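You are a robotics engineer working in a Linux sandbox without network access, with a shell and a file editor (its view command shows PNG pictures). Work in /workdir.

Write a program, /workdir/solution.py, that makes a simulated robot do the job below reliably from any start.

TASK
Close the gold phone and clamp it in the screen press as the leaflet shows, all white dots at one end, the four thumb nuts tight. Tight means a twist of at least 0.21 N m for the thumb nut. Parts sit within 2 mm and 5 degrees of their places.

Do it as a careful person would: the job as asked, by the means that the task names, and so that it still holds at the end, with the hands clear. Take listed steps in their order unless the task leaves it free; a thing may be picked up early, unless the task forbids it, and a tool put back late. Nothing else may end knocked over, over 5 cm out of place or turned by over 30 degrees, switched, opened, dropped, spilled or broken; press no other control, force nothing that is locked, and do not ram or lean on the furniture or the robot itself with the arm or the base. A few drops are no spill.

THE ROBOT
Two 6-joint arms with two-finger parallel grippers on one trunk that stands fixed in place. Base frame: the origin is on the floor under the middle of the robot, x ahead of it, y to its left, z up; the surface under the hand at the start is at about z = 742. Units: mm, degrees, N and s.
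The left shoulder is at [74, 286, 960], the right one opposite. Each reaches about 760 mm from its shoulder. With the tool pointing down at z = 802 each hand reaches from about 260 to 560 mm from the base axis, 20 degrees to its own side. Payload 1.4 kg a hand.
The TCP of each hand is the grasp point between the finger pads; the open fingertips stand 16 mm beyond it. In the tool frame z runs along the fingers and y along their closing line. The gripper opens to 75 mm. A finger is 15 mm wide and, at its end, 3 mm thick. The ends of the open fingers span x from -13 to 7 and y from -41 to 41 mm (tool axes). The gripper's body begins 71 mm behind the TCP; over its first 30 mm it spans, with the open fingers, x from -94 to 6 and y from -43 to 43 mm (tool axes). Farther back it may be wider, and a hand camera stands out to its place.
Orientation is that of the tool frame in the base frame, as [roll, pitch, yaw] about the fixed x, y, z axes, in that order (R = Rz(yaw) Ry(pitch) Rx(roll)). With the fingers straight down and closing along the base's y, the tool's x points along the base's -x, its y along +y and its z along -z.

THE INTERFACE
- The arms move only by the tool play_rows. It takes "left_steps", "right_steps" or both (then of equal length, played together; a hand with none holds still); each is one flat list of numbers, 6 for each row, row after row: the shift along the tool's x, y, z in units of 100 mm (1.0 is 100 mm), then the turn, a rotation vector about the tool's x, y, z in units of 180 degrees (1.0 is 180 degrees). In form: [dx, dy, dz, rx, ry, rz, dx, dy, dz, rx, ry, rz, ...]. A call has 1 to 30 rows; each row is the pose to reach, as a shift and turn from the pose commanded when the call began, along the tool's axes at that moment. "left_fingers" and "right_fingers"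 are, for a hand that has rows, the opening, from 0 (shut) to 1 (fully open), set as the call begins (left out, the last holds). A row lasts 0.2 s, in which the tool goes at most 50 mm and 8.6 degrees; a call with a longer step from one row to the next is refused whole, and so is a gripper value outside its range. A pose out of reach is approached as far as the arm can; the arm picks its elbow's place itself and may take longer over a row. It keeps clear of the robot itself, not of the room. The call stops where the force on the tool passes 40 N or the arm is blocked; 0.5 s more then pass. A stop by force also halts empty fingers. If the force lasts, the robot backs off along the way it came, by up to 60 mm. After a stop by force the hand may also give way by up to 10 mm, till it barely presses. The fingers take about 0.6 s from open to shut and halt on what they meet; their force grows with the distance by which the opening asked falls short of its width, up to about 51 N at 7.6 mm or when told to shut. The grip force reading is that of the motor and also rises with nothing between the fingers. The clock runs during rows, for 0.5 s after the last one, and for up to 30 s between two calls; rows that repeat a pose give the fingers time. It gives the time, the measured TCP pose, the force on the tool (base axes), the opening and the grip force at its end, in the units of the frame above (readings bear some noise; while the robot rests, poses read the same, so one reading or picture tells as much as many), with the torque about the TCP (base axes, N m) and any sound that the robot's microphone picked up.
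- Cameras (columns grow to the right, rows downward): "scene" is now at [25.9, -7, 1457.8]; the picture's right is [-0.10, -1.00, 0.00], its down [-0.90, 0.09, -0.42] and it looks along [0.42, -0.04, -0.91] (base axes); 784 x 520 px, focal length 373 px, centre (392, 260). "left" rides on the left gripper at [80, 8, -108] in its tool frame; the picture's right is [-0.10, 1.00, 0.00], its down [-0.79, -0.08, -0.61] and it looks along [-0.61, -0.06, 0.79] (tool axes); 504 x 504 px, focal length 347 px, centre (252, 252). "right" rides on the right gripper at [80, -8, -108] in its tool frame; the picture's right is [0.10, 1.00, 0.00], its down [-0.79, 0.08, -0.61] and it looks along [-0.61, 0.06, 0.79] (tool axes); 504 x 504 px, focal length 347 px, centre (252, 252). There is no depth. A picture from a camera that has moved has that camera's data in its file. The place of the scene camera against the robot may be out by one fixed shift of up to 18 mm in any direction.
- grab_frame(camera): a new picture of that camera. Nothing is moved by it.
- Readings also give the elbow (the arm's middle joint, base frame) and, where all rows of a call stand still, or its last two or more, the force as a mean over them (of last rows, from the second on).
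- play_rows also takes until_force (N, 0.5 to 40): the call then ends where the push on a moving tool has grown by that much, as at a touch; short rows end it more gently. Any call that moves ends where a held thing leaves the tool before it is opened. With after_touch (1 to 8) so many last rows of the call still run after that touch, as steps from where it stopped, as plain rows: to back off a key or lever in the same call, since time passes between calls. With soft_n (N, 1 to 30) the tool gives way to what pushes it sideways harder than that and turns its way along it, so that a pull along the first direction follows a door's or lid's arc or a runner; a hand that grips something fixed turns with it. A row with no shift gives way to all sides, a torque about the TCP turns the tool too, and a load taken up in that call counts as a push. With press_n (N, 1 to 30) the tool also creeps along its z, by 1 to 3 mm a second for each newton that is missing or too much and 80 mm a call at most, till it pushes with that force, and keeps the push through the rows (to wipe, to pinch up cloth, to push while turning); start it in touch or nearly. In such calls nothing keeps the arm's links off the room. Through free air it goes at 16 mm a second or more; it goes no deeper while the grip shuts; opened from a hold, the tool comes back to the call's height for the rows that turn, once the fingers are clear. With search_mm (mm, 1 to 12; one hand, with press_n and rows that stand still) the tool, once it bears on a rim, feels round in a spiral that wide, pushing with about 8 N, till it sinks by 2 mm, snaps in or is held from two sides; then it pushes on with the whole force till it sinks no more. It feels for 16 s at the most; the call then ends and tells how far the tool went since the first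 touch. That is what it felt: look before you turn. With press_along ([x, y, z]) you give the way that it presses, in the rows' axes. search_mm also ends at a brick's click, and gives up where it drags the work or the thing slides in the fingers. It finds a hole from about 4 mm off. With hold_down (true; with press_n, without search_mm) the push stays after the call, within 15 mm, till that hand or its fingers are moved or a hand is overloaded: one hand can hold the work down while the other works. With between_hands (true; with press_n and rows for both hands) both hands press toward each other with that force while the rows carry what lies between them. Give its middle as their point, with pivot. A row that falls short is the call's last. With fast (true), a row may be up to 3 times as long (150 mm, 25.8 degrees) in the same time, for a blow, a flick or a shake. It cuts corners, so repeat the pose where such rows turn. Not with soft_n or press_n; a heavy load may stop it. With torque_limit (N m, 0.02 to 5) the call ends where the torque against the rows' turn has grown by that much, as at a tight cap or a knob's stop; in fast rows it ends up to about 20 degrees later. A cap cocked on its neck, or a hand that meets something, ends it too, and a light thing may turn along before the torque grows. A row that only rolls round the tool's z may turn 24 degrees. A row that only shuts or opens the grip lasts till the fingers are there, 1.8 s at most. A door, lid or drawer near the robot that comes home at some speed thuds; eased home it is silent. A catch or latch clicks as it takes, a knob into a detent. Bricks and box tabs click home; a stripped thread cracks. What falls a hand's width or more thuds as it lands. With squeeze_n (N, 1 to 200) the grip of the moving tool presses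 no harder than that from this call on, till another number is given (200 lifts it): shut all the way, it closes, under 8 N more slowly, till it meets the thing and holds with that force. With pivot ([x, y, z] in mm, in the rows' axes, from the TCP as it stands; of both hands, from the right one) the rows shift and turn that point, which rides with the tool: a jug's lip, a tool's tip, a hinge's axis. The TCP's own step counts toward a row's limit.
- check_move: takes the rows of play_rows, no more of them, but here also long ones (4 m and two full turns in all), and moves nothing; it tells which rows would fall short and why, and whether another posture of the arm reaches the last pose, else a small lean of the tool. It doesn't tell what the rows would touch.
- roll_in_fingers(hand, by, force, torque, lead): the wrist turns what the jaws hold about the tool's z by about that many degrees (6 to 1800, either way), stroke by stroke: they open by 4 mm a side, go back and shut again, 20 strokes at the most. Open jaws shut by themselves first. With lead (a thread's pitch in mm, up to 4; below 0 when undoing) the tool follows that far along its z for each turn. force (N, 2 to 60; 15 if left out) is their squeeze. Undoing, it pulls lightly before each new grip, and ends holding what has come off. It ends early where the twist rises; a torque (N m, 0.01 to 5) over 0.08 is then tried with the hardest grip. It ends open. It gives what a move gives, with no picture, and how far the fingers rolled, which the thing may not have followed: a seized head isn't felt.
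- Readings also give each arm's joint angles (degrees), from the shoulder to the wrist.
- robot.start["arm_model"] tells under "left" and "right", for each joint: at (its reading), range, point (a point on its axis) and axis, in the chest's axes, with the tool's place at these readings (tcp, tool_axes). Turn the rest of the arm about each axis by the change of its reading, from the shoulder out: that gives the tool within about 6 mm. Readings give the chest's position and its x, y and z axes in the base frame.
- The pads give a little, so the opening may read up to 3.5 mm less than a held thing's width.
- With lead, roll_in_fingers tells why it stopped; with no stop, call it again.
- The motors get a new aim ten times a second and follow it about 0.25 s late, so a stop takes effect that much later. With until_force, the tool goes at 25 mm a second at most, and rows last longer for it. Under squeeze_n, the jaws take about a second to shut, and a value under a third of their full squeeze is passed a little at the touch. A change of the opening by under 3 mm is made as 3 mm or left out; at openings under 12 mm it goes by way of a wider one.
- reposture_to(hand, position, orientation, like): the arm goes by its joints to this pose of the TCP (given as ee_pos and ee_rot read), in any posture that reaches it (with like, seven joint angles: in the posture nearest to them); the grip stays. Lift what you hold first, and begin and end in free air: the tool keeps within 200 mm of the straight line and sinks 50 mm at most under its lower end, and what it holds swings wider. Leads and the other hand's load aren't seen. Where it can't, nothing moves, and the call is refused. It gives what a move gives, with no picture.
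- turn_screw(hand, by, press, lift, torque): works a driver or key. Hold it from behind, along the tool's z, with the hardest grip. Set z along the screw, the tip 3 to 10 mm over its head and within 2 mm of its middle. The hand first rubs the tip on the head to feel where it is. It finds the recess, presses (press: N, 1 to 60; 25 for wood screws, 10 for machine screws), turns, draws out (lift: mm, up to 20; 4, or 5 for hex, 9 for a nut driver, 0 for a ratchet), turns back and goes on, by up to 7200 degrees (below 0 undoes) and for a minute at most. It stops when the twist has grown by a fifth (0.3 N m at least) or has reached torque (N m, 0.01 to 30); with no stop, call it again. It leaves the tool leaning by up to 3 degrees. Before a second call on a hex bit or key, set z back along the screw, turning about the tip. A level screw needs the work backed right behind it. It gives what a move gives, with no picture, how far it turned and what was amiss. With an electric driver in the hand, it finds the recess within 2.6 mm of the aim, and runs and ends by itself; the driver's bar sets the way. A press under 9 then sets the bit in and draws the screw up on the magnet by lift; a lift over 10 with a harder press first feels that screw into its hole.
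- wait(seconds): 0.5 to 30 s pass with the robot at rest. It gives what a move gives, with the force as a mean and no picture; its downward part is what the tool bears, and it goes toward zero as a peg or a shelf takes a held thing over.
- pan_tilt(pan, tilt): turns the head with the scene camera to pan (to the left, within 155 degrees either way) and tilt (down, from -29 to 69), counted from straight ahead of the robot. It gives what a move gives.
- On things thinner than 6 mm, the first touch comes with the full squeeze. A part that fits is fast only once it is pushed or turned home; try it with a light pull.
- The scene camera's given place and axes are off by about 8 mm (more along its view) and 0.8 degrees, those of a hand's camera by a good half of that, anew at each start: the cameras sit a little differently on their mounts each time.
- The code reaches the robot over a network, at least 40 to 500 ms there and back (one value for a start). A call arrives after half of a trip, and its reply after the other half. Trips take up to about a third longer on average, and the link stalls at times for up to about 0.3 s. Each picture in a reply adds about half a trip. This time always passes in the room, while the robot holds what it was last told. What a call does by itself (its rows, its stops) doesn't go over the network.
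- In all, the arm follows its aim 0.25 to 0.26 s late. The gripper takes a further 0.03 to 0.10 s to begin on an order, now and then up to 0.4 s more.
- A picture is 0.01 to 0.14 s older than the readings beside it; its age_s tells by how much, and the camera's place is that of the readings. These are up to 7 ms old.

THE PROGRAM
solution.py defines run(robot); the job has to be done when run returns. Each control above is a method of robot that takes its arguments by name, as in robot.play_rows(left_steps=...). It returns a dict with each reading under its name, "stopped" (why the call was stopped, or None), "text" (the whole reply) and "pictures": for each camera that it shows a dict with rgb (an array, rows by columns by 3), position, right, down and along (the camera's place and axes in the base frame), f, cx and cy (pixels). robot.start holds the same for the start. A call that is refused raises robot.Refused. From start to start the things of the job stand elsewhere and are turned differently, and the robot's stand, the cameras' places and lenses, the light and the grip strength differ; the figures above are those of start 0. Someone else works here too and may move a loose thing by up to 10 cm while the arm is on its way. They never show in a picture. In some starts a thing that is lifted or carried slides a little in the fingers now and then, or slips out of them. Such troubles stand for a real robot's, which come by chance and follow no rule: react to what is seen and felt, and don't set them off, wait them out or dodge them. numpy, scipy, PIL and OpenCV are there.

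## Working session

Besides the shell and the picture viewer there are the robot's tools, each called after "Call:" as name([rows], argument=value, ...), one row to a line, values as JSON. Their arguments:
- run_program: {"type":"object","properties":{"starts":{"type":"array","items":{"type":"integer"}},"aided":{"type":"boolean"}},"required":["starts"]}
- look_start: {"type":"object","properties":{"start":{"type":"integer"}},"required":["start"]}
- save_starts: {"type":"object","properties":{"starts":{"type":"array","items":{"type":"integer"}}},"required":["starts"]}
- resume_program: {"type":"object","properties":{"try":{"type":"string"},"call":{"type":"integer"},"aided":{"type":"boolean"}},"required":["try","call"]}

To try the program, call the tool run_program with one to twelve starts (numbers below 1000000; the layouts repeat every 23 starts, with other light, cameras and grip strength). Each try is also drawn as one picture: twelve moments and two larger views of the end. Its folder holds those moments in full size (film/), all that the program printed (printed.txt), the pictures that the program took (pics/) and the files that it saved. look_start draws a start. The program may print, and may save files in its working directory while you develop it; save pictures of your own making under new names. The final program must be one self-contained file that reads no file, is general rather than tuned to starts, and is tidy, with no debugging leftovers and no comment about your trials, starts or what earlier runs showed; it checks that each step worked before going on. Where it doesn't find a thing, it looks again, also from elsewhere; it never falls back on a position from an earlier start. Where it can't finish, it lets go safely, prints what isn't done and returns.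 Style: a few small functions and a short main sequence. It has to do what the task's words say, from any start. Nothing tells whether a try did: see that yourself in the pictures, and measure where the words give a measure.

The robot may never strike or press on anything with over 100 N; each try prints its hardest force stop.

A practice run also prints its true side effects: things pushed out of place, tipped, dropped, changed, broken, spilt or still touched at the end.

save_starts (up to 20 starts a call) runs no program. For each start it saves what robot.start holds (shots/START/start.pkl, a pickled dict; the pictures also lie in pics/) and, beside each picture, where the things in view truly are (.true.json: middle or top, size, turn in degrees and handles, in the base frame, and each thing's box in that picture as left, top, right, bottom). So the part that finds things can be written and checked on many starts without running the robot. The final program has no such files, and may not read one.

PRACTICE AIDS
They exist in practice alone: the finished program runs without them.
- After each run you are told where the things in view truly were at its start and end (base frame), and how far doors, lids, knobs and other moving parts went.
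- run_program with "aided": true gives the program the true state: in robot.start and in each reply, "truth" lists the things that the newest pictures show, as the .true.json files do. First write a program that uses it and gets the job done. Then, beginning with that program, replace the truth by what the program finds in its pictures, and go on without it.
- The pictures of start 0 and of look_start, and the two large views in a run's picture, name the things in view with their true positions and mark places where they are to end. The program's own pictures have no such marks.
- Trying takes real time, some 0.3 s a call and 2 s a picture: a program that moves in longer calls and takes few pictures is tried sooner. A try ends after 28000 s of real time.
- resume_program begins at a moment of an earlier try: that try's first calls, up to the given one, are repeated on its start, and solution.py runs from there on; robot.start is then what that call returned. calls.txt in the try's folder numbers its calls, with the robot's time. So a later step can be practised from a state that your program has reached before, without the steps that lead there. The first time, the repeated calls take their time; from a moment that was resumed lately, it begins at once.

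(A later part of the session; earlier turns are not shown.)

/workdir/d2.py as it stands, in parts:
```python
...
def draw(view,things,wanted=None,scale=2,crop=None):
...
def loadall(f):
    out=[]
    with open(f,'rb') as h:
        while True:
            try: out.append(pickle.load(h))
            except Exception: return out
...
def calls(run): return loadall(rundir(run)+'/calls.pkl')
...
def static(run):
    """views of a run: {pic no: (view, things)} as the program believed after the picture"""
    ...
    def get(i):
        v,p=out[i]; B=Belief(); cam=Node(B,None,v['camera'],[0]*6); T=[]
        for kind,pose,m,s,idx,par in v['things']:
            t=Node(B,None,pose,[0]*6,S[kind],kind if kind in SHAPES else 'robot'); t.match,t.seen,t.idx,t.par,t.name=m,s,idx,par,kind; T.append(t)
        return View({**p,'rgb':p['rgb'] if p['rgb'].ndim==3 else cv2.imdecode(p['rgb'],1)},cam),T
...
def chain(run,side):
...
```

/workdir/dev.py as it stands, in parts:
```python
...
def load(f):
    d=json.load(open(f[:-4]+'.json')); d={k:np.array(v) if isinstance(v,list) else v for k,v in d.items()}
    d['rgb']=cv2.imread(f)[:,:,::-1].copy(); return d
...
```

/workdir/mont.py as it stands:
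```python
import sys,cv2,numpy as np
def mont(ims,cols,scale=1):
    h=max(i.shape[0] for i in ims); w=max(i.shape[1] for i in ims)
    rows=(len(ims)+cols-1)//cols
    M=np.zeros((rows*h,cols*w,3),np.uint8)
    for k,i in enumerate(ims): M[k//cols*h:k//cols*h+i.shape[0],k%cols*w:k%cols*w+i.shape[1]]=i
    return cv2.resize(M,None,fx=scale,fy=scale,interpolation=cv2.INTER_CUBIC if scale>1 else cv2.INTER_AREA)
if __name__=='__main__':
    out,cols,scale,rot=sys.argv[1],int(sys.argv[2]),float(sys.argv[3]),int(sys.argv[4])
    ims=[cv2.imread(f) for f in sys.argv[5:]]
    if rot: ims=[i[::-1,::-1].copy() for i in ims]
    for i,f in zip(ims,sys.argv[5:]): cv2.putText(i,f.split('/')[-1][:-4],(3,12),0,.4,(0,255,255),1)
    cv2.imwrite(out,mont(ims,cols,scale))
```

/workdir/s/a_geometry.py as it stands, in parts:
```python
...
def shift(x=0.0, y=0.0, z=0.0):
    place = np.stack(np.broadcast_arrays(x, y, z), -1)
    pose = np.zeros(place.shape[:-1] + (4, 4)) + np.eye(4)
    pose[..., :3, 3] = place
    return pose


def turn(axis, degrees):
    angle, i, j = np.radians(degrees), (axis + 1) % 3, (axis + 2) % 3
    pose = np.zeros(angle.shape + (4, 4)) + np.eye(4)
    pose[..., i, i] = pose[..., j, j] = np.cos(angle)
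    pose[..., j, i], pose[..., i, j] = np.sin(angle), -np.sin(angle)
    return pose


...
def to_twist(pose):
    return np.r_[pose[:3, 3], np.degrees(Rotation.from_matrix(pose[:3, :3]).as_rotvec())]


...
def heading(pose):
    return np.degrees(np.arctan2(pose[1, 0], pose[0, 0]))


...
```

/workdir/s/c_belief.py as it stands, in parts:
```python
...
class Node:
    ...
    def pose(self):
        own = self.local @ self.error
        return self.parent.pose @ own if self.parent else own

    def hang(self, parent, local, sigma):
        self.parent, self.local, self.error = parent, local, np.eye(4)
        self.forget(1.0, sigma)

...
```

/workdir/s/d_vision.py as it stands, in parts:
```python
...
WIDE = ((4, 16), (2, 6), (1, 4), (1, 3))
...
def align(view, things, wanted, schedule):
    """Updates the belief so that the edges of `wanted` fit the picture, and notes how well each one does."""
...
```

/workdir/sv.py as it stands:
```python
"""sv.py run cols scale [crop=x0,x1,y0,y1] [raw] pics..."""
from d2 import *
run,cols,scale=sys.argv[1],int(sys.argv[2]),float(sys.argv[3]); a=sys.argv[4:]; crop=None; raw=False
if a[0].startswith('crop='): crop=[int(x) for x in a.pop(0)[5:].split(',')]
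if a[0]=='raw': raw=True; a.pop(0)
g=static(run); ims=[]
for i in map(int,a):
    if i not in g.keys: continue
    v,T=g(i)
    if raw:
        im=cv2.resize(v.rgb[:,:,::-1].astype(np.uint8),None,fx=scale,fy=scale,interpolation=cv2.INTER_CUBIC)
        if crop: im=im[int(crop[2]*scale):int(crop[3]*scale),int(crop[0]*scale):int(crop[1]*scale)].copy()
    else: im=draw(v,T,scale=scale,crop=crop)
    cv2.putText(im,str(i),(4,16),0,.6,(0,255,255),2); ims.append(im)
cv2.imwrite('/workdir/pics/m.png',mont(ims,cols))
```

```bash
cd /workdir && cat > t10.py <<'E'
from d2 import *
for run,ns in (('020_start0',(231,232,233,234,240,241,242)),('020_start4',(126,127,128)),('020_start9',(84,85)),('020_start11',(136,137,138,139,140))):
    print('==',run)
    for side in ('left','right'):
      for c in chain(run,side):
        if c['n'] in ns:
            print(c['n'],side,'from',c['q0'].round(),'to',c['q'].round(), c['r']['stopped'], c['r'][side+'_wrist_force']); print(c['Q'][:20].round().tolist())
            print('   ',[l for l in c['r']['text'].split('\n') if 'reach' in l or 'stopp' in l])
E
python3 t10.py
```

```text
== 020_start0
231 left from [-31.  56.  46.  72.   5.  29.] to [ 35. -16. 104.  92.   1.   1.] None [-0.3, -0.7, -0.1]
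[[-31.0, 56.0, 45.0, 73.0, 5.0, 29.0], [-31.0, 52.0, 46.0, 76.0, 5.0, 29.0], [-30.0, 49.0, 48.0, 78.0, 4.0, 28.0], [-26.0, 43.0, 52.0, 80.0, 4.0, 26.0], [-22.0, 38.0, 55.0, 83.0, 3.0, 24.0], [-18.0, 32.0, 58.0, 85.0, 3.0, 23.0], [-14.0, 27.0, 62.0, 88.0, 3.0, 21.0], [-10.0, 21.0, 65.0, 90.0, 3.0, 19.0], [-6.0, 16.0, 69.0, 93.0, 2.0, 18.0], [-2.0, 10.0, 72.0, 95.0, 2.0, 16.0], [2.0, 4.0, 76.0, 97.0, 2.0, 14.0], [10.0, -2.0, 82.0, 96.0, 1.0, 11.0], [18.0, -8.0, 89.0, 96.0, 1.0, 7.0], [26.0, -14.0, 96.0, 96.0, 0.0, 4.0], [34.0, -20.0, 103.0, 96.0, -0.0, 0.0], [35.0, -20.0, 104.0, 95.0, -0.0, -0.0], [35.0, -15.0, 104.0, 92.0, 0.0, -0.0]]
    []
232 right from [ 30. -35. 111.  96.  -0.  -0.] to [ 30. -35. 111.  96.  -0.  -0.] None [-0.2, 0.2, -0.1]
[[30.0, -34.0, 111.0, 96.0, 0.0, -0.0], [30.0, -34.0, 111.0, 96.0, 0.0, -0.0]]
    []
233 right from [ 30. -35. 111.  96.  -0.  -0.] to [ 29. -38. 118.  93.  -0.  -0.] None [0.3, 0.4, 1.5]
[[30.0, -34.0, 111.0, 96.0, 0.0, -0.0], [30.0, -39.0, 118.0, 92.0, -0.0, -0.0], [29.0, -37.0, 119.0, 90.0, -1.0, -1.0], [28.0, -29.0, 115.0, 84.0, -3.0, -3.0], [27.0, -22.0, 111.0, 77.0, -4.0, -5.0], [25.0, -14.0, 108.0, 71.0, -5.0, -7.0], [24.0, -7.0, 104.0, 65.0, -7.0, -9.0], [23.0, 1.0, 101.0, 58.0, -8.0, -12.0], [22.0, 9.0, 93.0, 56.0, -10.0, -13.0], [21.0, 17.0, 85.0, 54.0, -11.0, -15.0], [20.0, 26.0, 77.0, 52.0, -12.0, -16.0], [19.0, 34.0, 69.0, 51.0, -13.0, -17.0], [18.0, 42.0, 61.0, 49.0, -14.0, -19.0], [17.0, 50.0, 53.0, 47.0, -15.0, -20.0], [16.0, 58.0, 45.0, 45.0, -16.0, -22.0], [16.0, 62.0, 41.0, 45.0, -16.0, -22.0], [16.0, 66.0, 34.0, 49.0, -16.0, -22.0]]
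    ["right hand out of reach, approached as far as the arm can: row 2 (row 2: the arm would meet the robot's body; short by 8.0 mm and 1.0 degrees)"]
234 right from [ 29. -38. 118.  93.  -0.  -0.] to [ 29. -38. 118.  93.  -1.  -1.] None [-0.4, -0.1, 1.2]
[[16.0, 66.0, 34.0, 49.0, -16.0, -22.0], [16.0, 66.0, 34.0, 49.0, -16.0, -22.0]]
    []
240 right from [ 28. -36. 110.  98.  -1.  -2.] to [ 28. -39. 118.  94.  -1.  -2.] None [-0.2, 2.0, 1.8]
[[15.0, 61.0, 37.0, 52.0, -16.0, -23.0], [15.0, 64.0, 39.0, 46.0, -16.0, -23.0], [16.0, 68.0, 30.0, 52.0, -16.0, -23.0], [16.0, 81.0, 0.0, 65.0, -18.0, -22.0], [17.0, 81.0, 0.0, 64.0, -19.0, -22.0], [18.0, 80.0, 0.0, 61.0, -21.0, -22.0], [19.0, 80.0, 0.0, 59.0, -22.0, -21.0], [19.0, 81.0, 0.0, 55.0, -23.0, -21.0], [19.0, 81.0, 0.0, 54.0, -23.0, -21.0], [20.0, 81.0, 0.0, 52.0, -24.0, -21.0], [20.0, 81.0, 0.0, 50.0, -24.0, -21.0], [20.0, 82.0, 0.0, 47.0, -25.0, -21.0], [20.0, 83.0, 0.0, 44.0, -25.0, -21.0], [21.0, 84.0, 0.0, 40.0, -26.0, -21.0], [21.0, 86.0, 0.0, 37.0, -26.0, -22.0], [21.0, 86.0, 0.0, 36.0, -26.0, -22.0], [21.0, 86.0, 0.0, 37.0, -26.0, -22.0]]
    ["right hand out of reach, approached as far as the arm can: row 2 (row 2: the arm would meet the robot's body; short by 7.0 mm and 1.0 degrees)"]
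241 right from [ 28. -39. 118.  94.  -1.  -2.] to [ 28. -40. 118.  94.  -1.  -2.] None [0.5, 1.1, 0.6]
[[21.0, 86.0, 0.0, 37.0, -26.0, -22.0], [21.0, 86.0, 0.0, 37.0, -26.0, -22.0]]
    []
242 right from [ 28. -40. 118.  94.  -1.  -2.] to [ 29. -40. 118.  94.  -1.  -2.] None [-0.5, 0.4, 1.3]
[[21.0, 86.0, 0.0, 37.0, -26.0, -22.0], [20.0, 87.0, 0.0, 27.0, -29.0, -18.0], [19.0, 89.0, 0.0, 18.0, -31.0, -15.0], [19.0, 91.0, 0.0, 8.0, -33.0, -10.0]]
    ["right hand out of reach, approached as far as the arm can: row 1 (row 1: the arm would meet the robot's body; short by 9.0 mm and 7.0 degrees)"]
== 020_start4
126 right from [ 21.  75.  23.  50. -11. -11.] to [ 21.  75.  22.  50. -11. -11.] None [4.3, 2.2, -0.5]
[[21.0, 74.0, 24.0, 49.0, -11.0, -12.0], [21.0, 74.0, 24.0, 49.0, -11.0, -12.0]]
    []
127 right from [ 21.  75.  22.  50. -11. -11.] to [ 21.  75.  16.  57. -11. -11.] None [0.2, -0.6, 0.5]
[[21.0, 74.0, 24.0, 49.0, -11.0, -12.0], [21.0, 74.0, 21.0, 52.0, -11.0, -11.0], [21.0, 74.0, 20.0, 53.0, -11.0, -11.0], [21.0, 73.0, 19.0, 55.0, -11.0, -11.0], [21.0, 73.0, 18.0, 56.0, -11.0, -11.0]]
    []
128 right from [ 21.  75.  16.  57. -11. -11.] to [ 29. -35. 113.  96.   0.  -3.] stopped in row 17 (right hand): the arm was blocked; the commanded pose is now the measured one [-0.7, -1.6, -3.5]
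[[21.0, 73.0, 18.0, 56.0, -11.0, -11.0], [21.0, 72.0, 16.0, 59.0, -11.0, -11.0], [22.0, 68.0, 19.0, 61.0, -10.0, -10.0], [22.0, 62.0, 24.0, 63.0, -10.0, -10.0], [23.0, 53.0, 31.0, 66.0, -9.0, -9.0], [23.0, 45.0, 39.0, 69.0, -8.0, -8.0], [24.0, 37.0, 46.0, 72.0, -7.0, -7.0], [25.0, 29.0, 53.0, 75.0, -6.0, -6.0], [25.0, 20.0, 60.0, 78.0, -5.0, -6.0], [26.0, 12.0, 67.0, 81.0, -5.0, -5.0], [27.0, 4.0, 75.0, 84.0, -4.0, -4.0], [27.0, -5.0, 82.0, 87.0, -3.0, -3.0], [28.0, -13.0, 89.0, 90.0, -2.0, -2.0], [29.0, -21.0, 96.0, 93.0, -1.0, -1.0], [29.0, -30.0, 103.0, 96.0, -0.0, -1.0], [30.0, -36.0, 109.0, 98.0, 0.0, 0.0], [30.0, -38.0, 111.0, 99.0, 0.0, 0.0], [30.0, -34.0, 111.0, 96.0, -0.0, -0.0]]
    ['stopped in row 17 (right hand): the arm was blocked; the commanded pose is now the measured one']
== 020_start9
84 right from [28. 76. 17. 41. -9. -9.] to [28. 76. 17. 42. -9. -9.] None [-6.7, -3.5, 0.7]
[[28.0, 76.0, 19.0, 42.0, -10.0, -9.0], [28.0, 76.0, 19.0, 42.0, -10.0, -9.0]]
    []
85 right from [28. 76. 17. 42. -9. -9.] to [28. 76. 16. 49. -9. -9.] stopped in row 4 (right hand): the arm was blocked; the commanded pose is now the measured one [6.7, 3.8, -0.3]
[[28.0, 76.0, 19.0, 42.0, -10.0, -9.0], [28.0, 76.0, 15.0, 44.0, -9.0, -9.0], [28.0, 76.0, 13.0, 46.0, -9.0, -9.0], [28.0, 76.0, 11.0, 48.0, -9.0, -9.0], [28.0, 76.0, 9.0, 50.0, -9.0, -9.0]]
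    ['stopped in row 4 (right hand): the arm was blocked; the commanded pose is now the measured one']
== 020_start11
136 left from [-17.  50.  60.  66.   2.  25.] to [ 35. -16. 103.  92.  -0.   0.] None [-1.5, -0.1, -0.1]
[[-17.0, 49.0, 59.0, 66.0, 2.0, 25.0], [-17.0, 45.0, 60.0, 70.0, 2.0, 25.0], [-16.0, 43.0, 61.0, 72.0, 2.0, 24.0], [-12.0, 37.0, 64.0, 75.0, 1.0, 22.0], [-9.0, 31.0, 67.0, 78.0, 1.0, 21.0], [-5.0, 25.0, 70.0, 82.0, 1.0, 19.0], [-2.0, 19.0, 73.0, 85.0, 1.0, 17.0], [2.0, 13.0, 76.0, 88.0, 1.0, 16.0], [6.0, 7.0, 79.0, 91.0, 1.0, 14.0], [9.0, 1.0, 82.0, 94.0, 1.0, 12.0], [17.0, -6.0, 89.0, 95.0, 0.0, 8.0], [26.0, -13.0, 96.0, 96.0, -0.0, 4.0], [34.0, -20.0, 103.0, 97.0, -0.0, 0.0], [35.0, -20.0, 104.0, 95.0, -0.0, -0.0], [35.0, -15.0, 104.0, 92.0, 0.0, 0.0]]
    []
137 right from [ 31. -35. 111.  96.  -0.   1.] to [ 31. -35. 111.  96.  -0.   1.] None [-1.3, -0.2, -0.8]
[[30.0, -34.0, 111.0, 96.0, -0.0, -0.0], [30.0, -34.0, 111.0, 96.0, -0.0, -0.0]]
    []
138 right from [ 31. -35. 111.  96.  -0.   1.] to [ 31. -39. 118.  93.  -0.   1.] None [0.2, 1.6, 0.3]
[[30.0, -34.0, 111.0, 96.0, -0.0, -0.0], [31.0, -39.0, 118.0, 92.0, -0.0, 1.0], [30.0, -37.0, 120.0, 90.0, -0.0, 1.0], [29.0, -29.0, 117.0, 82.0, -0.0, 1.0], [27.0, -22.0, 116.0, 75.0, -0.0, 1.0], [26.0, -14.0, 115.0, 67.0, -0.0, 1.0], [25.0, -6.0, 113.0, 59.0, -0.0, 2.0], [24.0, 2.0, 106.0, 57.0, -0.0, 2.0], [23.0, 11.0, 99.0, 55.0, -0.0, 2.0], [22.0, 19.0, 92.0, 53.0, -0.0, 2.0], [21.0, 28.0, 84.0, 50.0, -0.0, 2.0], [20.0, 36.0, 77.0, 48.0, -0.0, 2.0], [19.0, 45.0, 70.0, 46.0, -0.0, 2.0], [19.0, 48.0, 66.0, 47.0, -0.0, 2.0], [19.0, 52.0, 59.0, 50.0, -0.0, 2.0]]
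    ["right hand out of reach, approached as far as the arm can: row 2 (row 2: the arm would meet the robot's body; short by 10.0 mm and 1.0 degrees)"]
139 right from [ 31. -39. 118.  93.  -0.   1.] to [ 31. -39. 118.  93.  -0.   1.] None [0.9, -0.7, 1.2]
[[19.0, 52.0, 59.0, 50.0, -0.0, 2.0], [19.0, 52.0, 59.0, 50.0, -0.0, 2.0]]
    []
140 right from [ 31. -39. 118.  93.  -0.   1.] to [ 31. -42. 118.  93.   0.   1.] None [0.2, -1.2, -0.3]
[[19.0, 52.0, 59.0, 50.0, -0.0, 2.0], [19.0, 45.0, 71.0, 39.0, -0.0, 2.0], [19.0, 40.0, 80.0, 29.0, -0.0, 2.0], [19.0, 35.0, 89.0, 19.0, -0.0, 2.0], [19.0, 32.0, 97.0, 9.0, -0.0, 2.0]]
    ["right hand out of reach, approached as far as the arm can: row 1 (row 1: the arm would meet the robot's body; short by 4.0 mm and 4.0 degrees)"]
```

View /workdir/runs/020_start4/film.png

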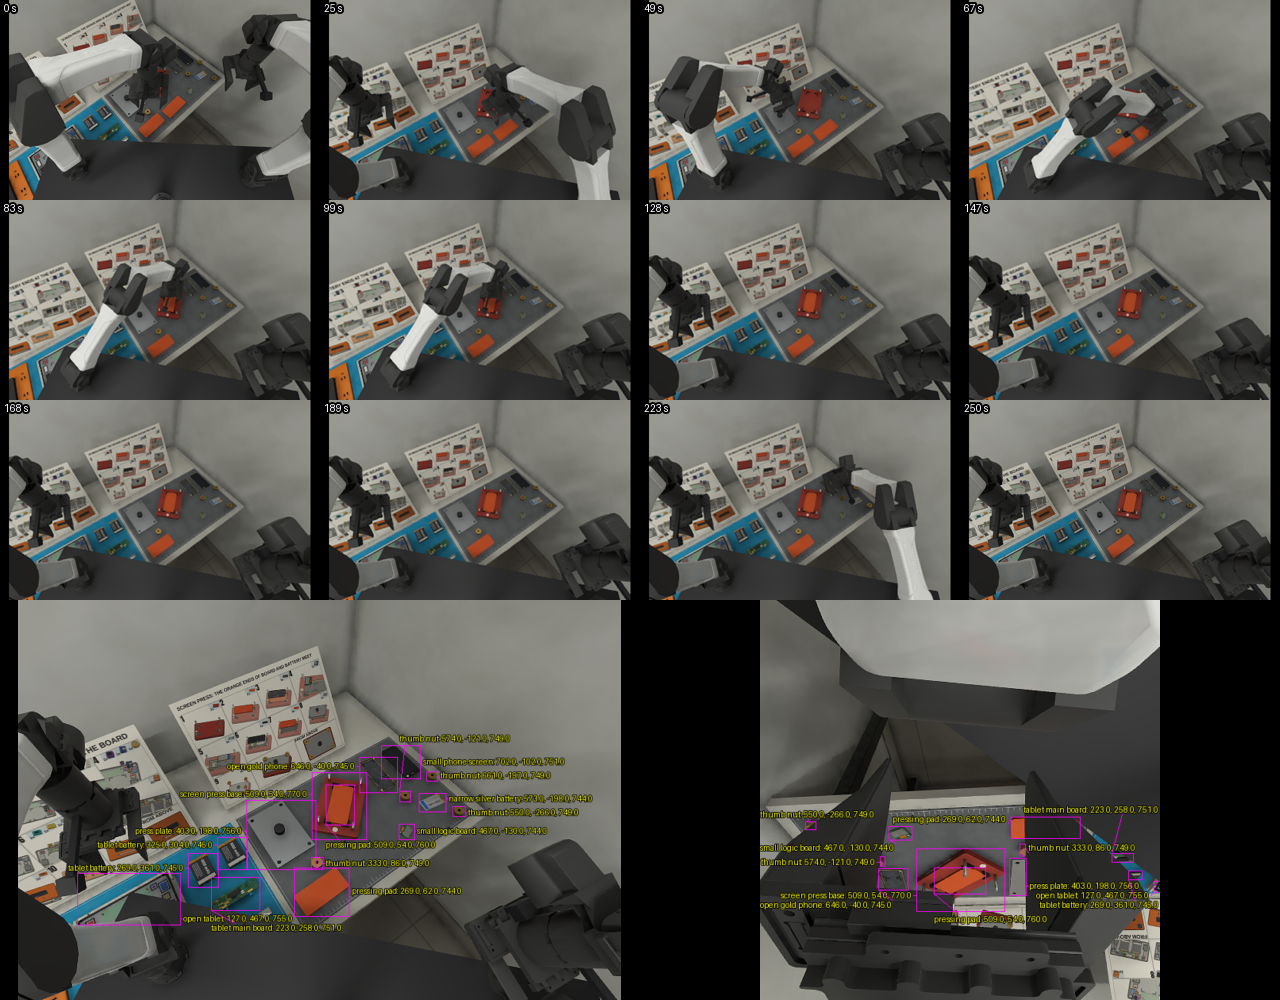

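```bash
cd /workdir && cat > t10.py <<'E'
from d2 import *
st=pickle.load(open('shots/0/start.pkl','rb'))
for j in st['arm_model']['right'].items() if isinstance(st['arm_model']['right'],dict) else []: print(j)
for d in sorted(glob.glob('runs/0*')):
    if not os.path.exists(d+'/calls.pkl'): continue
    m=[]
    for name,kw,r,n in loadall(d+'/calls.pkl'):
        for side in ('left','right'):
            if side+'_joint angles' in r: m.append((r[side+'_joint angles'][3],n,side))
    print(d,sorted(m)[:4])
for name,kw,r,n in calls('020_start9'):
    if n in (82,84,85): print(r['text'])
E
python3 t10.py | cut -c1-700
```

```text
('at', [18.61, 16.9, 0.0, 88.77, 73.53, 89.29, 18.6])
('range', [[-148.0, 173.0], [-88.0, 118.0], [0.0, 0.0], [2.0, 175.0], [-88.0, 88.0], [2.0, 178.0], [-118.0, 118.0]])
('point', [[60.0, -300.0, -40.9], [78.9, -293.6, 0.0], [78.9, -293.6, 0.0], [151.7, -269.1, 252.6], [390.6, -188.6, 244.2], [429.0, -175.7, 170.8], [391.9, -187.8, 134.9]])
('axis', [[0.0, 0.0, 1.0], [-0.3192, 0.9477, 0.0], [0.0, 0.0, 0.0], [-0.3192, 0.9477, 0.0], [-0.3192, 0.9477, 0.0], [-0.9476, -0.3191, -0.0139], [0.0092, 0.0162, -0.9998]])
('slides', [False, False, False, False, False, False, False])
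('tcp', [349.1, -185.6, 3.5])
('tool_axes', [[-1.0, -0.0002, -0.0092], [-0.0004, 0.9999, 0.0162], [0.0092, 0.0162, -0.9998]])
runs/010_start3 [(81.1, 0, 'right'), (81.1, 1, 'right'), (96.3, 0, 'left'), (117.7, 6, 'left')]
runs/011_start3 [(13.4, 124, 'left'), (16.3, 138, 'left'), (17.5, 139, 'left'), (18.7, 123, 'left')]
runs/012_start3 [(57.3, 104, 'left'), (57.4, 105, 'left'), (57.4, 106, 'left'), (57.4, 107, 'left')]
runs/013_start3 [(56.0, 54, 'left'), (56.3, 56, 'left'), (56.3, 72, 'left'), (56.6, 64, 'left')]
runs/014_start3 [(31.7, 68, 'left'), (31.8, 3, 'left'), (34.0, 167, 'left'), (39.0, 83, 'left')]
runs/015_start0 [(25.5, 251, 'right'), (28.6, 290, 'right'), (29.4, 250, 'right'), (29.7, 254, 'right')]
runs/016_start0 [(64.0, 0, 'left'), (124.9, 0, 'right')]
runs/017_start0 [(62.8, 452, 'left'), (64.0, 0, 'left'), (88.3, 495, 'left'), (91.3, 496, 'left')]
runs/018_start0 [(62.8, 452, 'left'), (64.0, 0, 'left'), (90.8, 463, 'left'), (92.9, 489, 'left')]
runs/019_start3 [(34.2, 325, 'left'), (34.5, 3, 'left'), (35.8, 160, 'left'), (36.1, 244, 'left')]
runs/019_start4 [(34.4, 3, 'left'), (34.8, 40, 'left'), (35.4, 162, 'left'), (36.1, 227, 'left')]
runs/020_start0 [(41.7, 72, 'right'), (44.3, 68, 'right'), (44.3, 70, 'right'), (44.5, 66, 'right')]
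runs/020_start11 [(37.7, 88, 'right'), (42.2, 99, 'right'), (42.4, 87, 'right'), (42.7, 94, 'right')]
runs/020_start3 [(39.8, 187, 'left'), (41.0, 194, 'left'), (42.3, 59, 'right'), (43.3, 191, 'left')]
runs/020_start4 [(30.0, 127, 'right'), (32.0, 109, 'right'), (32.9, 73, 'right'), (33.3, 100, 'right')]
runs/020_start7 [(41.0, 38, 'left'), (44.4, 32, 'left'), (45.1, 35, 'left'), (45.3, 36, 'left')]
runs/020_start9 [(29.5, 85, 'right'), (30.8, 84, 'right'), (30.9, 82, 'right'), (32.2, 76, 'right')]
time_s: 166.9
left_ee_pos: [188.5, 388.9, 981.6]
left_ee_rot: [179.8, -0.2, -145.1]
left_wrist_force: [0.1, -0.5, 0.5]
left_torque: [-0.03, 0.04, -0.03]
left_gripper_width: 63.2
left_finger_force: 0.0
left_joint angles: [-34.5, -15.6, 0.0, 117.7, 78.1, 90.2, 0.4]
left_elbow: [18.1, 270.8, 1214.1]
right_ee_pos: [638.6, 35.1, 810.5]
right_ee_rot: [179.8, 46.3, -139.0]
right_wrist_force: [-9.5, -4.8, 1.2]
right_torque: [0.04, -0.1, -0.06]
right_gripper_width: 71.0
right_finger_force: 0.1
right_joint angles: [28.4, 76.1, 0.0, 30.9, 27.3, 80.7, -8.8]
right_elbow: [302.9, -169.2, 1022.9]
right joints allow a turn about the tool's z of: [130.0, -110.0]
chest position: [0.1, -0.2, 959.7]
chest axes: [[1.0, 0.0, 0.0], [0.0, 1.0, 0.0], [0.0, 0.0, 1.0]]
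head pan, tilt: [10.0, 55.0]
time_s: 170.6
left_ee_pos: [188.5, 388.9, 981.6]
left_ee_rot: [179.8, -0.2, -145.1]
left_wrist_force: [-0.8, -0.2, 0.7]
left_mean force: [-0.28, -0.43, 0.28]
left_torque: [-0.01, 0.03, 0.02]
left_gripper_width: 63.2
left_finger_force: 0.0
left_joint angles: [-34.5, -15.6, 0.0, 117.7, 78.1, 90.2, 0.4]
left_elbow: [18.1, 270.8, 1214.1]
right_ee_pos: [637.1, 34.8, 811.7]
right_ee_rot: [179.7, 45.9, -139.1]
right_wrist_force: [-6.7, -3.5, 0.7]
right_mean force: [-6.55, -3.77, 0.77]
right_torque: [0.02, -0.04, 0.01]
right_gripper_width: 75.0
right_finger_force: 0.1
right_joint angles: [28.4, 75.9, 0.0, 30.8, 28.1, 80.7, -8.8]
right_elbow: [303.0, -168.9, 1024.0]
right joints allow a turn about the tool's z of: [130.0, -110.0]
chest position: [0.1, -0.2, 959.7]
chest axes: [[1.0, 0.0, 0.0], [0.0, 1.0, 0.0], [0.0, 0.0, 1.0]]
head pan, tilt: [10.0, 55.0]
time_s: 172.8
left_ee_pos: [188.3, 388.8, 981.6]
left_ee_rot: [179.7, -0.2, -145.1]
left_wrist_force: [-0.5, -0.2, 0.9]
left_torque: [0.04, 0.01, -0.02]
left_gripper_width: 63.2
left_finger_force: 0.0
left_joint angles: [-34.5, -15.6, 0.0, 117.7, 78.2, 90.3, 0.4]
left_elbow: [18.1, 270.8, 1214.1]
right_ee_pos: [619.0, 24.2, 802.2]
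right_ee_rot: [178.1, 40.1, -140.2]
right_wrist_force: [6.7, 3.8, -0.3]
right_torque: [-0.05, 0.1, 0.0]
right_gripper_width: 75.0
right_finger_force: 0.0
right_joint angles: [28.3, 76.2, 0.0, 29.5, 35.2, 80.8, -8.8]
right_elbow: [303.1, -169.1, 1023.0]
right joints allow a turn about the tool's z of: [130.0, -110.0]
chest position: [0.1, -0.2, 959.7]
chest axes: [[1.0, 0.0, 0.0], [0.0, 1.0, 0.0], [0.0, 0.0, 1.0]]
head pan, tilt: [10.0, 55.0]
stops so far: 1
stopped in row 4 (right hand): the arm was blocked; the commanded pose is now the measured one
```

```bash
cd /workdir && grep -n "pic \|find\|TROUBLE\|plan" runs/020_start4/log.txt | tail -42 | cut -c1-250
```

```text
110:[86 149s] plan phone right direct off -25 az 180 lean 40 1.08 0.32 3.97 [ 21.  76.  26.  44. -11. -11.] [44. 59. 54. 41. 28. 41.]
112:[89 158s]   pic 20 mat:0.02/8 robot:0.90/50 robot:0.94/45 base:0.04/85 pad:0.00/8 scree:0.03/66 phone:0.01/224 nut:0.00/20
113:[89 158s] find phone [ 598.77 -106.1   742.06] -141.23 0.10 176.49 0.11
114:[89 158s] find phone [ 598.77 -106.1   742.06] 38.77 0.31 144.48 0.11
115:[89 158s] find phone [612.4  -95.5  742.06] 38.77 0.32 164.24 0.11
116:[89 158s] TROUBLE the phone is not where it was
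119:[95 170s]   pic 21 mat:0.80/34 base:0.97/171 plate:1.00/120 pad:1.00/71 pad:1.00/99 scree:0.94/44 phone:0.69/142 batte:0.96/72 nut:1.00/42 nut:1.00/36 nut:1.00/38 nut:1.00/35 board:0.85/98
120:[95 170s] find phone [662.91 -49.11 742.06] 38.76 0.69 142.32 0.47
121:[95 170s] find phone [662.91 -49.11 742.06] -141.24 0.61 142.75 0.39
122:[95 170s] plan phone right direct off -25 az 180 lean 40 1.08 0.32 3.97 [ 21.  76.  26.  45. -11. -11.] [44. 59. 54. 41. 28. 41.]
124:[98 179s]   pic 22 mat:0.00/8 robot:0.95/48 robot:0.91/42 base:0.03/92 pad:0.02/10 scree:0.01/72 phone:0.01/218 nut:0.00/36
125:[98 179s] find phone [ 588.16 -115.27  742.06] -141.24 0.07 155.50 0.09
126:[98 179s] find phone [739.53  13.39 742.06] -137.24 0.11 170.67 0.08
127:[98 179s] find phone [668.39  61.83 742.06] -129.24 0.01 104.51 0.07
128:[98 179s] TROUBLE the phone is not where it was
131:[104 191s]   pic 23 mat:0.80/34 base:0.96/171 plate:1.00/120 pad:1.00/71 pad:1.00/99 scree:0.95/44 phone:0.69/142 batte:0.95/72 nut:1.00/42 nut:1.00/36 nut:1.00/38 nut:1.00/35 board:0.87/98
132:[104 191s] find phone [662.86 -49.14 742.06] 38.74 0.69 142.32 0.47
133:[104 191s] find phone [662.86 -49.14 742.06] -141.26 0.61 142.75 0.39
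134:[104 191s] plan phone right direct off -25 az 180 lean 40 1.08 0.32 3.97 [ 21.  76.  26.  45. -11. -11.] [44. 59. 54. 41. 28. 41.]
136:[107 200s]   pic 24 mat:0.00/8 robot:0.94/49 robot:0.91/42 base:0.03/92 pad:0.00/11 scree:0.02/70 phone:0.01/221 nut:0.00/35
137:[107 200s] find phone [ 589.65 -113.83  742.06] -141.27 0.09 167.98 0.09
138:[107 200s] find phone [745.55  19.37 742.06] -137.27 0.07 168.03 0.07
139:[107 200s] find phone [ 589.65 -113.83  742.06] 38.73 0.10 141.18 0.07
140:[107 200s] TROUBLE the phone is not where it was
143:[113 211s]   pic 25 mat:0.80/34 base:0.97/171 plate:1.00/120 pad:1.00/71 pad:1.00/99 scree:0.95/44 phone:0.69/142 batte:0.96/72 nut:1.00/42 nut:1.00/36 nut:1.00/38 nut:1.00/35 board:0.87/98
144:[113 211s] find phone [662.83 -49.16 742.06] 38.70 0.69 142.31 0.47
145:[113 211s] find phone [662.83 -49.16 742.06] -141.30 0.61 142.74 0.39
146:[113 211s] plan phone right direct off -25 az 180 lean 40 1.08 0.32 3.97 [ 21.  76.  26.  45. -11. -11.] [44. 59. 54. 41. 28. 41.]
148:[116 220s]   pic 26 mat:0.00/8 robot:0.96/49 robot:0.90/43 base:0.05/86 pad:0.00/8 scree:0.00/75 phone:0.00/224 nut:0.01/28
149:[116 220s] find phone [ 594.18 -110.86  742.06] -141.31 0.09 170.80 0.10
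150:[116 220s] find phone [ 594.18 -110.86  742.06] 38.69 0.09 147.44 0.08
151:[116 220s] find phone [ 607.8  -100.27  742.06] -141.31 0.10 180.16 0.08
152:[116 220s] TROUBLE the phone is not where it was
155:[122 231s]   pic 27 mat:0.80/34 base:0.96/171 plate:1.00/120 pad:1.00/71 pad:1.00/99 scree:0.95/44 phone:0.69/142 batte:0.95/72 nut:1.00/42 nut:1.00/36 nut:1.00/38 nut:1.00/35 board:0.87/98
156:[122 231s] find phone [662.79 -49.18 742.06] 38.70 0.69 142.31 0.47
157:[122 231s] find phone [662.79 -49.18 742.06] -141.30 0.61 142.73 0.39
158:[122 231s] plan phone right direct off -25 az 180 lean 40 1.08 0.32 3.97 [ 21.  76.  26.  45. -11. -11.] [44. 59. 54. 41. 28. 41.]
160:[125 240s]   pic 28 mat:0.00/8 robot:0.96/49 robot:0.92/44 base:0.05/82 pad:0.00/8 scree:0.00/59 phone:0.00/222 nut:0.00/22
161:[125 240s] find phone [ 594.18 -110.93  742.06] -141.30 0.08 170.28 0.09
162:[125 240s] find phone [753.11  23.79 742.06] -133.30 0.05 168.04 0.08
163:[125 240s] find phone [ 594.18 -110.93  742.06] 38.70 0.11 137.50 0.07
164:[125 240s] TROUBLE the phone is not where it was
```

```bash
cd /workdir && grep " pic " runs/020_start4/log.txt | head -12 | cut -c1-250; grep " pic " runs/020_start9/log.txt | head -6 | cut -c1-250; python3 sv.py 020_start4 3 1 2 3 4 5 20 22
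```

```text
[5 9s]   pic 1 mat:0.55/37 base:0.93/178 plate:1.00/121 pad:1.00/100 pad:1.00/100 scree:0.45/44 phone:0.61/143 batte:0.95/73 nut:1.00/39 nut:1.00/35 nut:1.00/35 nut:1.00/35 board:0.88/98
[8 26s]   pic 2 mat:1.00/9 robot:0.75/47 robot:0.87/44 base:0.99/192 plate:1.00/95 pad:1.00/167 pad:1.00/145 phone:0.98/120 nut:0.97/77 board:0.97/175
[11 31s]   pic 3 mat:0.93/14 robot:0.86/37 robot:0.85/39 base:0.97/297 pad:1.00/117 scree:0.83/31 phone:0.89/91 batte:0.90/116 nut:0.95/66 nut:0.85/8 board:0.92/149
[14 35s]   pic 4 mat:0.98/11 robot:0.80/49 robot:0.94/42 base:0.92/57 plate:0.99/57 pad:0.99/161 pad:0.80/107 nut:1.00/72 board:0.99/13
[17 39s]   pic 5 mat:1.00/17 robot:0.72/49 robot:0.64/40 base:0.95/229 plate:0.96/121 pad:0.82/159 pad:0.87/127 phone:0.97/89 nut:1.00/71 nut:1.00/14 board:0.96/132
[21 46s]   pic 6 mat:0.92/8 robot:0.78/41 robot:0.76/43 base:0.96/236 plate:1.00/172 pad:1.00/129 pad:1.00/92 nut:0.94/76
[24 51s]   pic 7 mat:0.92/14 robot:0.94/49 robot:0.85/47 base:0.94/286 plate:0.96/156 pad:0.65/108 pad:0.66/79 scree:0.90/36 phone:0.48/152 batte:0.75/52 nut:0.88/74 nut:0.88/38 board:0.88/46
[27 55s]   pic 8 mat:1.00/12 robot:0.89/42 robot:0.70/43 base:0.97/163 plate:0.92/206 pad:1.00/134 pad:1.00/81 nut:0.97/77 board:0.89/70
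[30 59s]   pic 9 mat:0.61/9 robot:0.85/42 robot:0.77/47 base:0.92/276 plate:1.00/43 pad:0.88/111 pad:1.00/44 scree:0.86/54 phone:0.55/116 batte:0.89/79 nut:0.98/28 nut:0.95/56 nut:0.90/9 nut:0.83/43 board:0.88/94
[33 62s]   pic 10 robot:0.69/38 robot:0.76/49 base:0.90/92 pad:0.91/134 board:0.90/128
[36 67s]   pic 11 robot:0.50/32 robot:0.71/34 base:0.83/48 pad:0.87/118 board:0.82/30
[39 72s]   pic 12 mat:0.59/7 robot:0.83/43 robot:0.64/31 base:0.86/129 pad:0.93/101 scree:0.89/42 phone:0.93/146 nut:0.99/61 nut:0.96/42
[5 9s]   pic 1 mat:0.33/30 base:0.93/156 plate:1.00/128 pad:1.00/85 pad:1.00/84 scree:0.48/39 phone:0.61/126 batte:0.98/88 nut:1.00/32 nut:1.00/34 nut:1.00/34 nut:1.00/34 board:0.85/69
[8 26s]   pic 2 mat:1.00/13 robot:0.86/41 robot:0.80/42 base:0.98/177 plate:0.98/34 pad:1.00/165 pad:1.00/106 scree:0.34/10 batte:0.79/167 nut:0.98/21 nut:0.90/21 nut:0.98/51 nut:0.97/81 board:0.97/187
[11 32s]   pic 3 mat:0.87/13 robot:0.91/45 robot:0.78/41 base:0.97/269 pad:1.00/121 scree:0.90/23 phone:0.93/114 batte:0.76/145 nut:0.96/79 nut:1.00/55 nut:0.86/18 nut:1.00/71 board:0.92/155
[14 37s]   pic 4 mat:1.00/12 robot:0.88/47 robot:0.81/42 base:0.86/58 plate:1.00/37 pad:0.85/134 pad:0.90/69 phone:0.95/17 batte:0.96/154 nut:1.00/65 nut:0.98/76 nut:1.00/8 nut:0.97/43 board:0.96/71
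[17 42s]   pic 5 mat:1.00/15 robot:0.85/49 robot:0.90/38 base:0.89/259 plate:0.92/124 pad:0.97/166 pad:0.94/50 scree:0.78/59 phone:0.75/31 batte:0.77/147 nut:1.00/73 nut:1.00/60 nut:0.99/50 nut:0.97/75 board:0.94/140
[21 50s]   pic 6 mat:1.00/7 robot:0.81/52 robot:0.79/44 base:0.99/292 plate:1.00/59 pad:0.99/170 phone:0.99/85 batte:0.48/61 nut:1.00/74 nut:0.97/75 nut:0.99/50 board:0.96/189
```

View /workdir/pics/m.png

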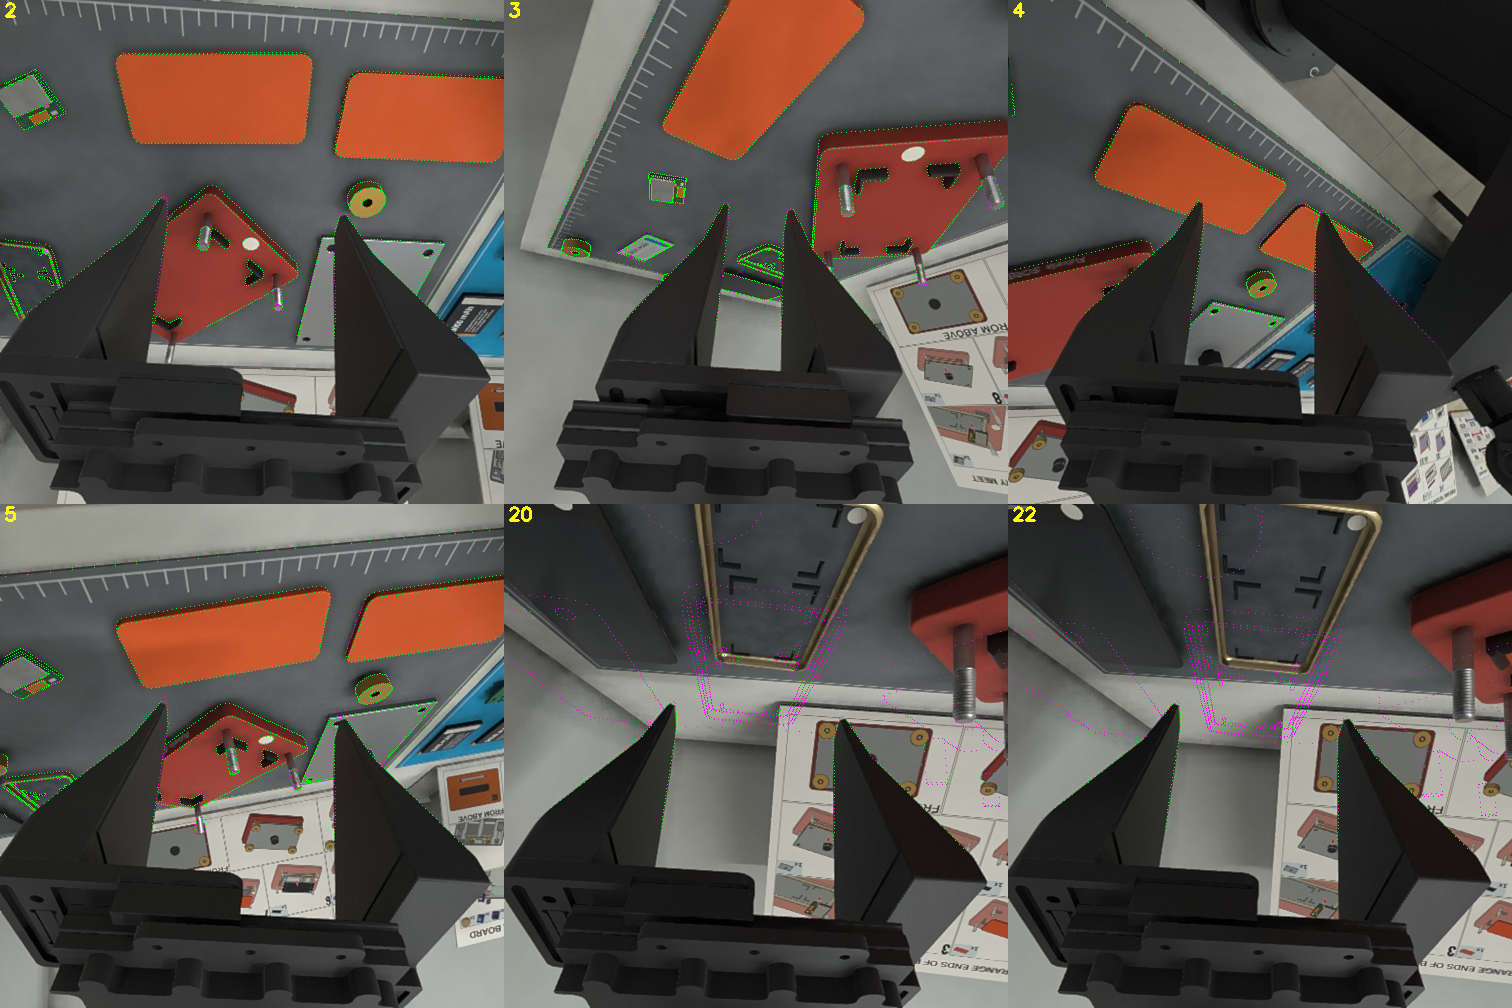

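```bash
cd /workdir && cat > t10.py <<'E'
from d2 import *
run='020_start4'
for name,kw,r,n in calls(run):
    if 86<=n<=91 or 96<=n<=99:
        print(n,name,r.get('time_s'),r.get('right_joint angles'),r.get('right_ee_pos'),r.get('right_ee_rot'),r.get('right_wrist_force'),r.get('right_torque'))
        for k,p in r.get('pictures',{}).items():
            print('   cam',k,p['position'],p['along'],p.get('age_s'))
for c in chain(run,'right'):
    if c['n'] in (88,97): print(c['Q'][-4:].round(1),c['q'])
s=pickle.load(open(sorted(glob.glob('runs/020_start4/mark_*'))[0],'rb'))
print(sorted(glob.glob('runs/020_start4/mark_*')))
for f in ('mark_30','mark_86','mark_89'):
  s=pickle.load(open(f'runs/020_start4/{f}.pkl','rb')); print(f)
  for p,l,e in s['nodes'][12:23]: print(to_twist(e))
E
python3 t10.py | cut -c1-700
```

```text
86 grab_frame None None None None None None
   cam scene [  41.1   15.3 1472.3] [ 0.56  0.1  -0.82] 0.045
87 play_rows 154.4 [29.3, -34.5, 0.0, 125.7, 82.3, 89.7, -0.5] [147.2, -250.6, 988.6] [179.8, 6.5, -150.1] [-1.1, -0.5, -2.8] [-0.04, 0.0, -0.04]
88 play_rows 158.4 [20.9, 73.7, 0.0, 38.3, 35.9, 79.1, -11.0] [624.9, -59.3, 772.6] [176.2, 33.6, -146.1] [3.5, 2.0, 1.5] [-0.09, 0.09, -0.06]
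89 grab_frame None None None None None None
   cam right [ 531.9 -140.5  819.6] [ 0.72  0.62 -0.3 ] 0.032
90 play_rows 161.8 [20.8, 73.6, 0.0, 39.0, 34.8, 78.8, -11.2] [626.1, -59.2, 771.2] [176.1, 34.0, -145.9] [2.0, 0.9, -0.4] [-0.02, 0.04, -0.01]
91 play_rows 163.4 [20.8, 72.6, 0.0, 34.7, 40.5, 78.8, -11.3] [625.8, -60.0, 797.9] [176.0, 33.6, -145.9] [5.3, 2.3, -1.2] [0.02, -0.05, -0.05]
96 play_rows 175.2 [30.2, -34.5, 0.0, 125.2, 82.3, 89.8, 0.1] [147.4, -248.2, 990.4] [179.8, 7.0, -149.9] [-0.7, -1.1, -0.9] [-0.03, 0.05, 0.07]
97 play_rows 179.1 [20.8, 73.6, 0.0, 38.9, 36.8, 79.1, -11.0] [619.3, -62.8, 768.5] [175.8, 32.1, -146.4] [-6.2, -1.0, 1.1] [-0.04, 0.07, -0.01]
98 grab_frame None None None None None None
   cam right [ 530.9 -142.   822.2] [ 0.72  0.62 -0.31] 0.039
99 play_rows 182.4 [20.8, 74.0, 0.0, 37.6, 35.4, 79.0, -11.4] [629.7, -59.3, 774.9] [176.6, 34.5, -145.6] [1.6, 1.1, -0.4] [-0.02, 0.01, -0.04]
[[ 21.7  49.5  49.7  51.  -10.  -10.2]
 [ 21.3  57.7  41.3  50.2 -10.5 -10.6]
 [ 21.   65.8  32.9  49.3 -10.9 -11.1]
 [ 20.6  74.   24.5  48.4 -11.4 -11.5]] [ 20.92  73.64  24.69  49.47 -10.87 -10.98]
[[ 21.8  49.5  49.6  51.  -10.  -10.1]
 [ 21.4  57.7  41.2  50.2 -10.5 -10.6]
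 [ 21.   65.9  32.8  49.3 -10.9 -11.1]
 [ 20.6  74.   24.4  48.5 -11.4 -11.5]] [ 20.8   73.56  25.26  50.53 -10.89 -11.02]
['runs/020_start4/mark_107.pkl', 'runs/020_start4/mark_116.pkl', 'runs/020_start4/mark_125.pkl', 'runs/020_start4/mark_30.pkl', 'runs/020_start4/mark_67.pkl', 'runs/020_start4/mark_71.pkl', 'runs/020_start4/mark_80.pkl', 'runs/020_start4/mark_89.pkl', 'runs/020_start4/mark_98.pkl']
mark_30
[-7.89 -2.54  3.92 -0.26 -0.71 -0.27]
[-0.05  0.03  0.01  0.01 -0.   -0.67]
[-0.    0.03  0.02  0.04  0.02  0.  ]
[ 0.01  0.03 -0.11 -0.02  1.02 -0.02]
[ 0.    0.03 -0.04 -0.01 -6.06  0.03]
[-0.    0.02  0.   -1.56  0.   -0.  ]
[-0.01 -0.06  0.01  0.07  0.02 -3.29]
[-0.01  0.36 -0.25 -0.09  0.03  0.  ]
[-0.02 -0.04 -0.01 -0.03 -0.    0.05]
[ 0.02  0.03  0.01  0.04  0.02 -0.07]
[ 0.32  2.43 -5.29  0.1  -0.51 -0.37]Traceback (most recent call last):
  File "/workdir/t10.py", line 13, in <module>
    s=pickle.load(open(f'runs/020_start4/{f}.pkl','rb')); print(f)
                  ~~~~^^^^^^^^^^^^^^^^^^^^^^^^^^^^^^^^^
FileNotFoundError: [Errno 2] No such file or directory: 'runs/020_start4/mark_86.pkl'
```

```bash
cd /workdir && cat > t10.py <<'E'
from d2 import *
g=static('020_start4')
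for i in (20,22):
    v,T=g(i); c0=v.camera.pose.copy()
    print('believed cam',c0[:3,3],c0[:3,2]); 
    for t in T:
        if t.name in('phone','base','palm','screen'): print(t.name,t.pose[:3,3],t.pose[:3,2],heading(t.pose))
for name,kw,r,n in calls('020_start4'):
    if n in (88,89,97,98):
        print(n,[(t['name'],t['centre'],t['yaw']) for t in r['truth'] if 'phone' in t['name'] or 'base' in t['name']])
E
python3 t10.py | cut -c1-700
```

```text
believed cam [ 538.97 -154.58  824.01] [ 0.73  0.65 -0.23]
palm [201.28 387.58 980.71] [-0.02  0.04 -1.  ] -147.24669244083887
palm [640.28 -64.25 787.39] [ 0.49  0.4  -0.77] -141.57959109414304
base [525.03  46.53 741.86] [-0.  0.  1.] -1.6886918945454914
screen [ 718.86 -110.79  749.47] [ 0.01 -0.02  1.  ] 42.14233564325221
phone [662.31 -48.67 742.06] [0. 0. 1.] 38.76852671442359
believed cam [ 534.3  -157.5   822.68] [ 0.72  0.64 -0.25]
palm [201.4  387.68 980.74] [-0.02  0.04 -1.  ] -147.26810963943853
palm [634.85 -67.71 782.68] [ 0.47  0.39 -0.79] -142.08408293398304
base [525.02  46.48 741.87] [-0.  0.  1.] -1.7158787636117523
screen [ 718.8  -110.91  749.48] [ 0.01 -0.02  1.  ] 42.11737966101287
phone [662.32 -48.71 742.06] [0. 0. 1.] 38.75776411859732
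88 [('screen press base', [509.0, 54.0, 770.0], -2.0), ('open gold phone', [646.0, -40.0, 745.0], 39.0), ('small phone screen', [702.0, -102.0, 751.0], 42.0)]
89 [('screen press base', [509.0, 54.0, 770.0], -2.0), ('open gold phone', [646.0, -40.0, 745.0], 39.0), ('small phone screen', [702.0, -102.0, 751.0], 42.0)]
97 [('screen press base', [509.0, 54.0, 770.0], -2.0), ('open gold phone', [646.0, -40.0, 745.0], 39.0), ('small phone screen', [702.0, -102.0, 751.0], 42.0)]
98 [('screen press base', [509.0, 54.0, 770.0], -2.0), ('open gold phone', [646.0, -40.0, 745.0], 39.0), ('small phone screen', [702.0, -102.0, 751.0], 42.0)]
```

```bash
cd /workdir && cat > t10.py <<'E'
from d2 import *
g=static('020_start4'); ims=[]
for i in (20,):
    best=(0,)
    for dz,dp,dx in itertools.product((0,20,40),(0,4,8),(0,20)):
        v,T=g(i); c0=v.camera.pose.copy()
        W=[t for t in T if t.name in ('phone','base','screen','mat','pad')]
        h=c0[:3,2]*(1,1,0)
        v.camera.hang(None,shift(*(h*dx+(0,0,dz)))@c0@turn(X,-float(dp)),(15,15,15,3,3,3))
        align(v,W,W,WIDE)
        sc=sum(t.match*t.seen for t in W)/sum(t.seen for t in W)
        print(dz,dp,dx,round(sc,2),v.camera.pose[:3,3]-c0[:3,3],to_twist(inv(c0)@v.camera.pose)[3:])
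        if sc>best[0]: best=(sc,draw(v,W,scale=1.5))
    ims.append(best[1])
cv2.imwrite('pics/m.png',mont(ims,1))
E
python3 t10.py | cut -c1-700
```

```text
0 0 0 0.84 [12.33  7.89 15.92] [-3.89 -0.59 -1.67]
0 0 20 0.87 [12.78  8.17 16.29] [-3.73 -0.51 -1.72]
0 4 0 0.87 [12.74  8.12 16.18] [-3.78 -0.51 -1.71]
0 4 20 0.87 [12.75  8.13 16.2 ] [-3.77 -0.51 -1.71]
0 8 0 0.86 [12.71  8.03 16.12] [-3.81 -0.51 -1.7 ]
0 8 20 0.85 [12.3   7.8  15.77] [-3.94 -0.59 -1.65]
20 0 0 0.87 [12.78  8.15 16.31] [-3.73 -0.51 -1.71]
20 0 20 0.87 [12.83  8.17 16.35] [-3.71 -0.51 -1.71]
20 4 0 0.87 [12.76  8.12 16.24] [-3.76 -0.51 -1.71]
20 4 20 0.87 [12.78  8.13 16.27] [-3.74 -0.51 -1.71]
20 8 0 0.87 [12.73  8.1  16.17] [-3.79 -0.51 -1.71]
20 8 20 0.87 [12.74  8.11 16.18] [-3.78 -0.51 -1.71]
40 0 0 0.87 [12.8   8.17 16.35] [-3.71 -0.51 -1.71]
40 0 20 0.86 [12.82  8.18 16.38] [-3.7  -0.51 -1.71]
40 4 0 0.87 [12.76  8.14 16.27] [-3.75 -0.51 -1.71]
40 4 20 0.84 [13.12  8.2  16.51] [-3.63 -0.5  -1.63]
40 8 0 0.85 [12.41  7.79 15.91] [-3.9  -0.57 -1.62]
40 8 20 0.4 [25.75 16.66  9.79] [-3.71 -0.61 -1.58]
```

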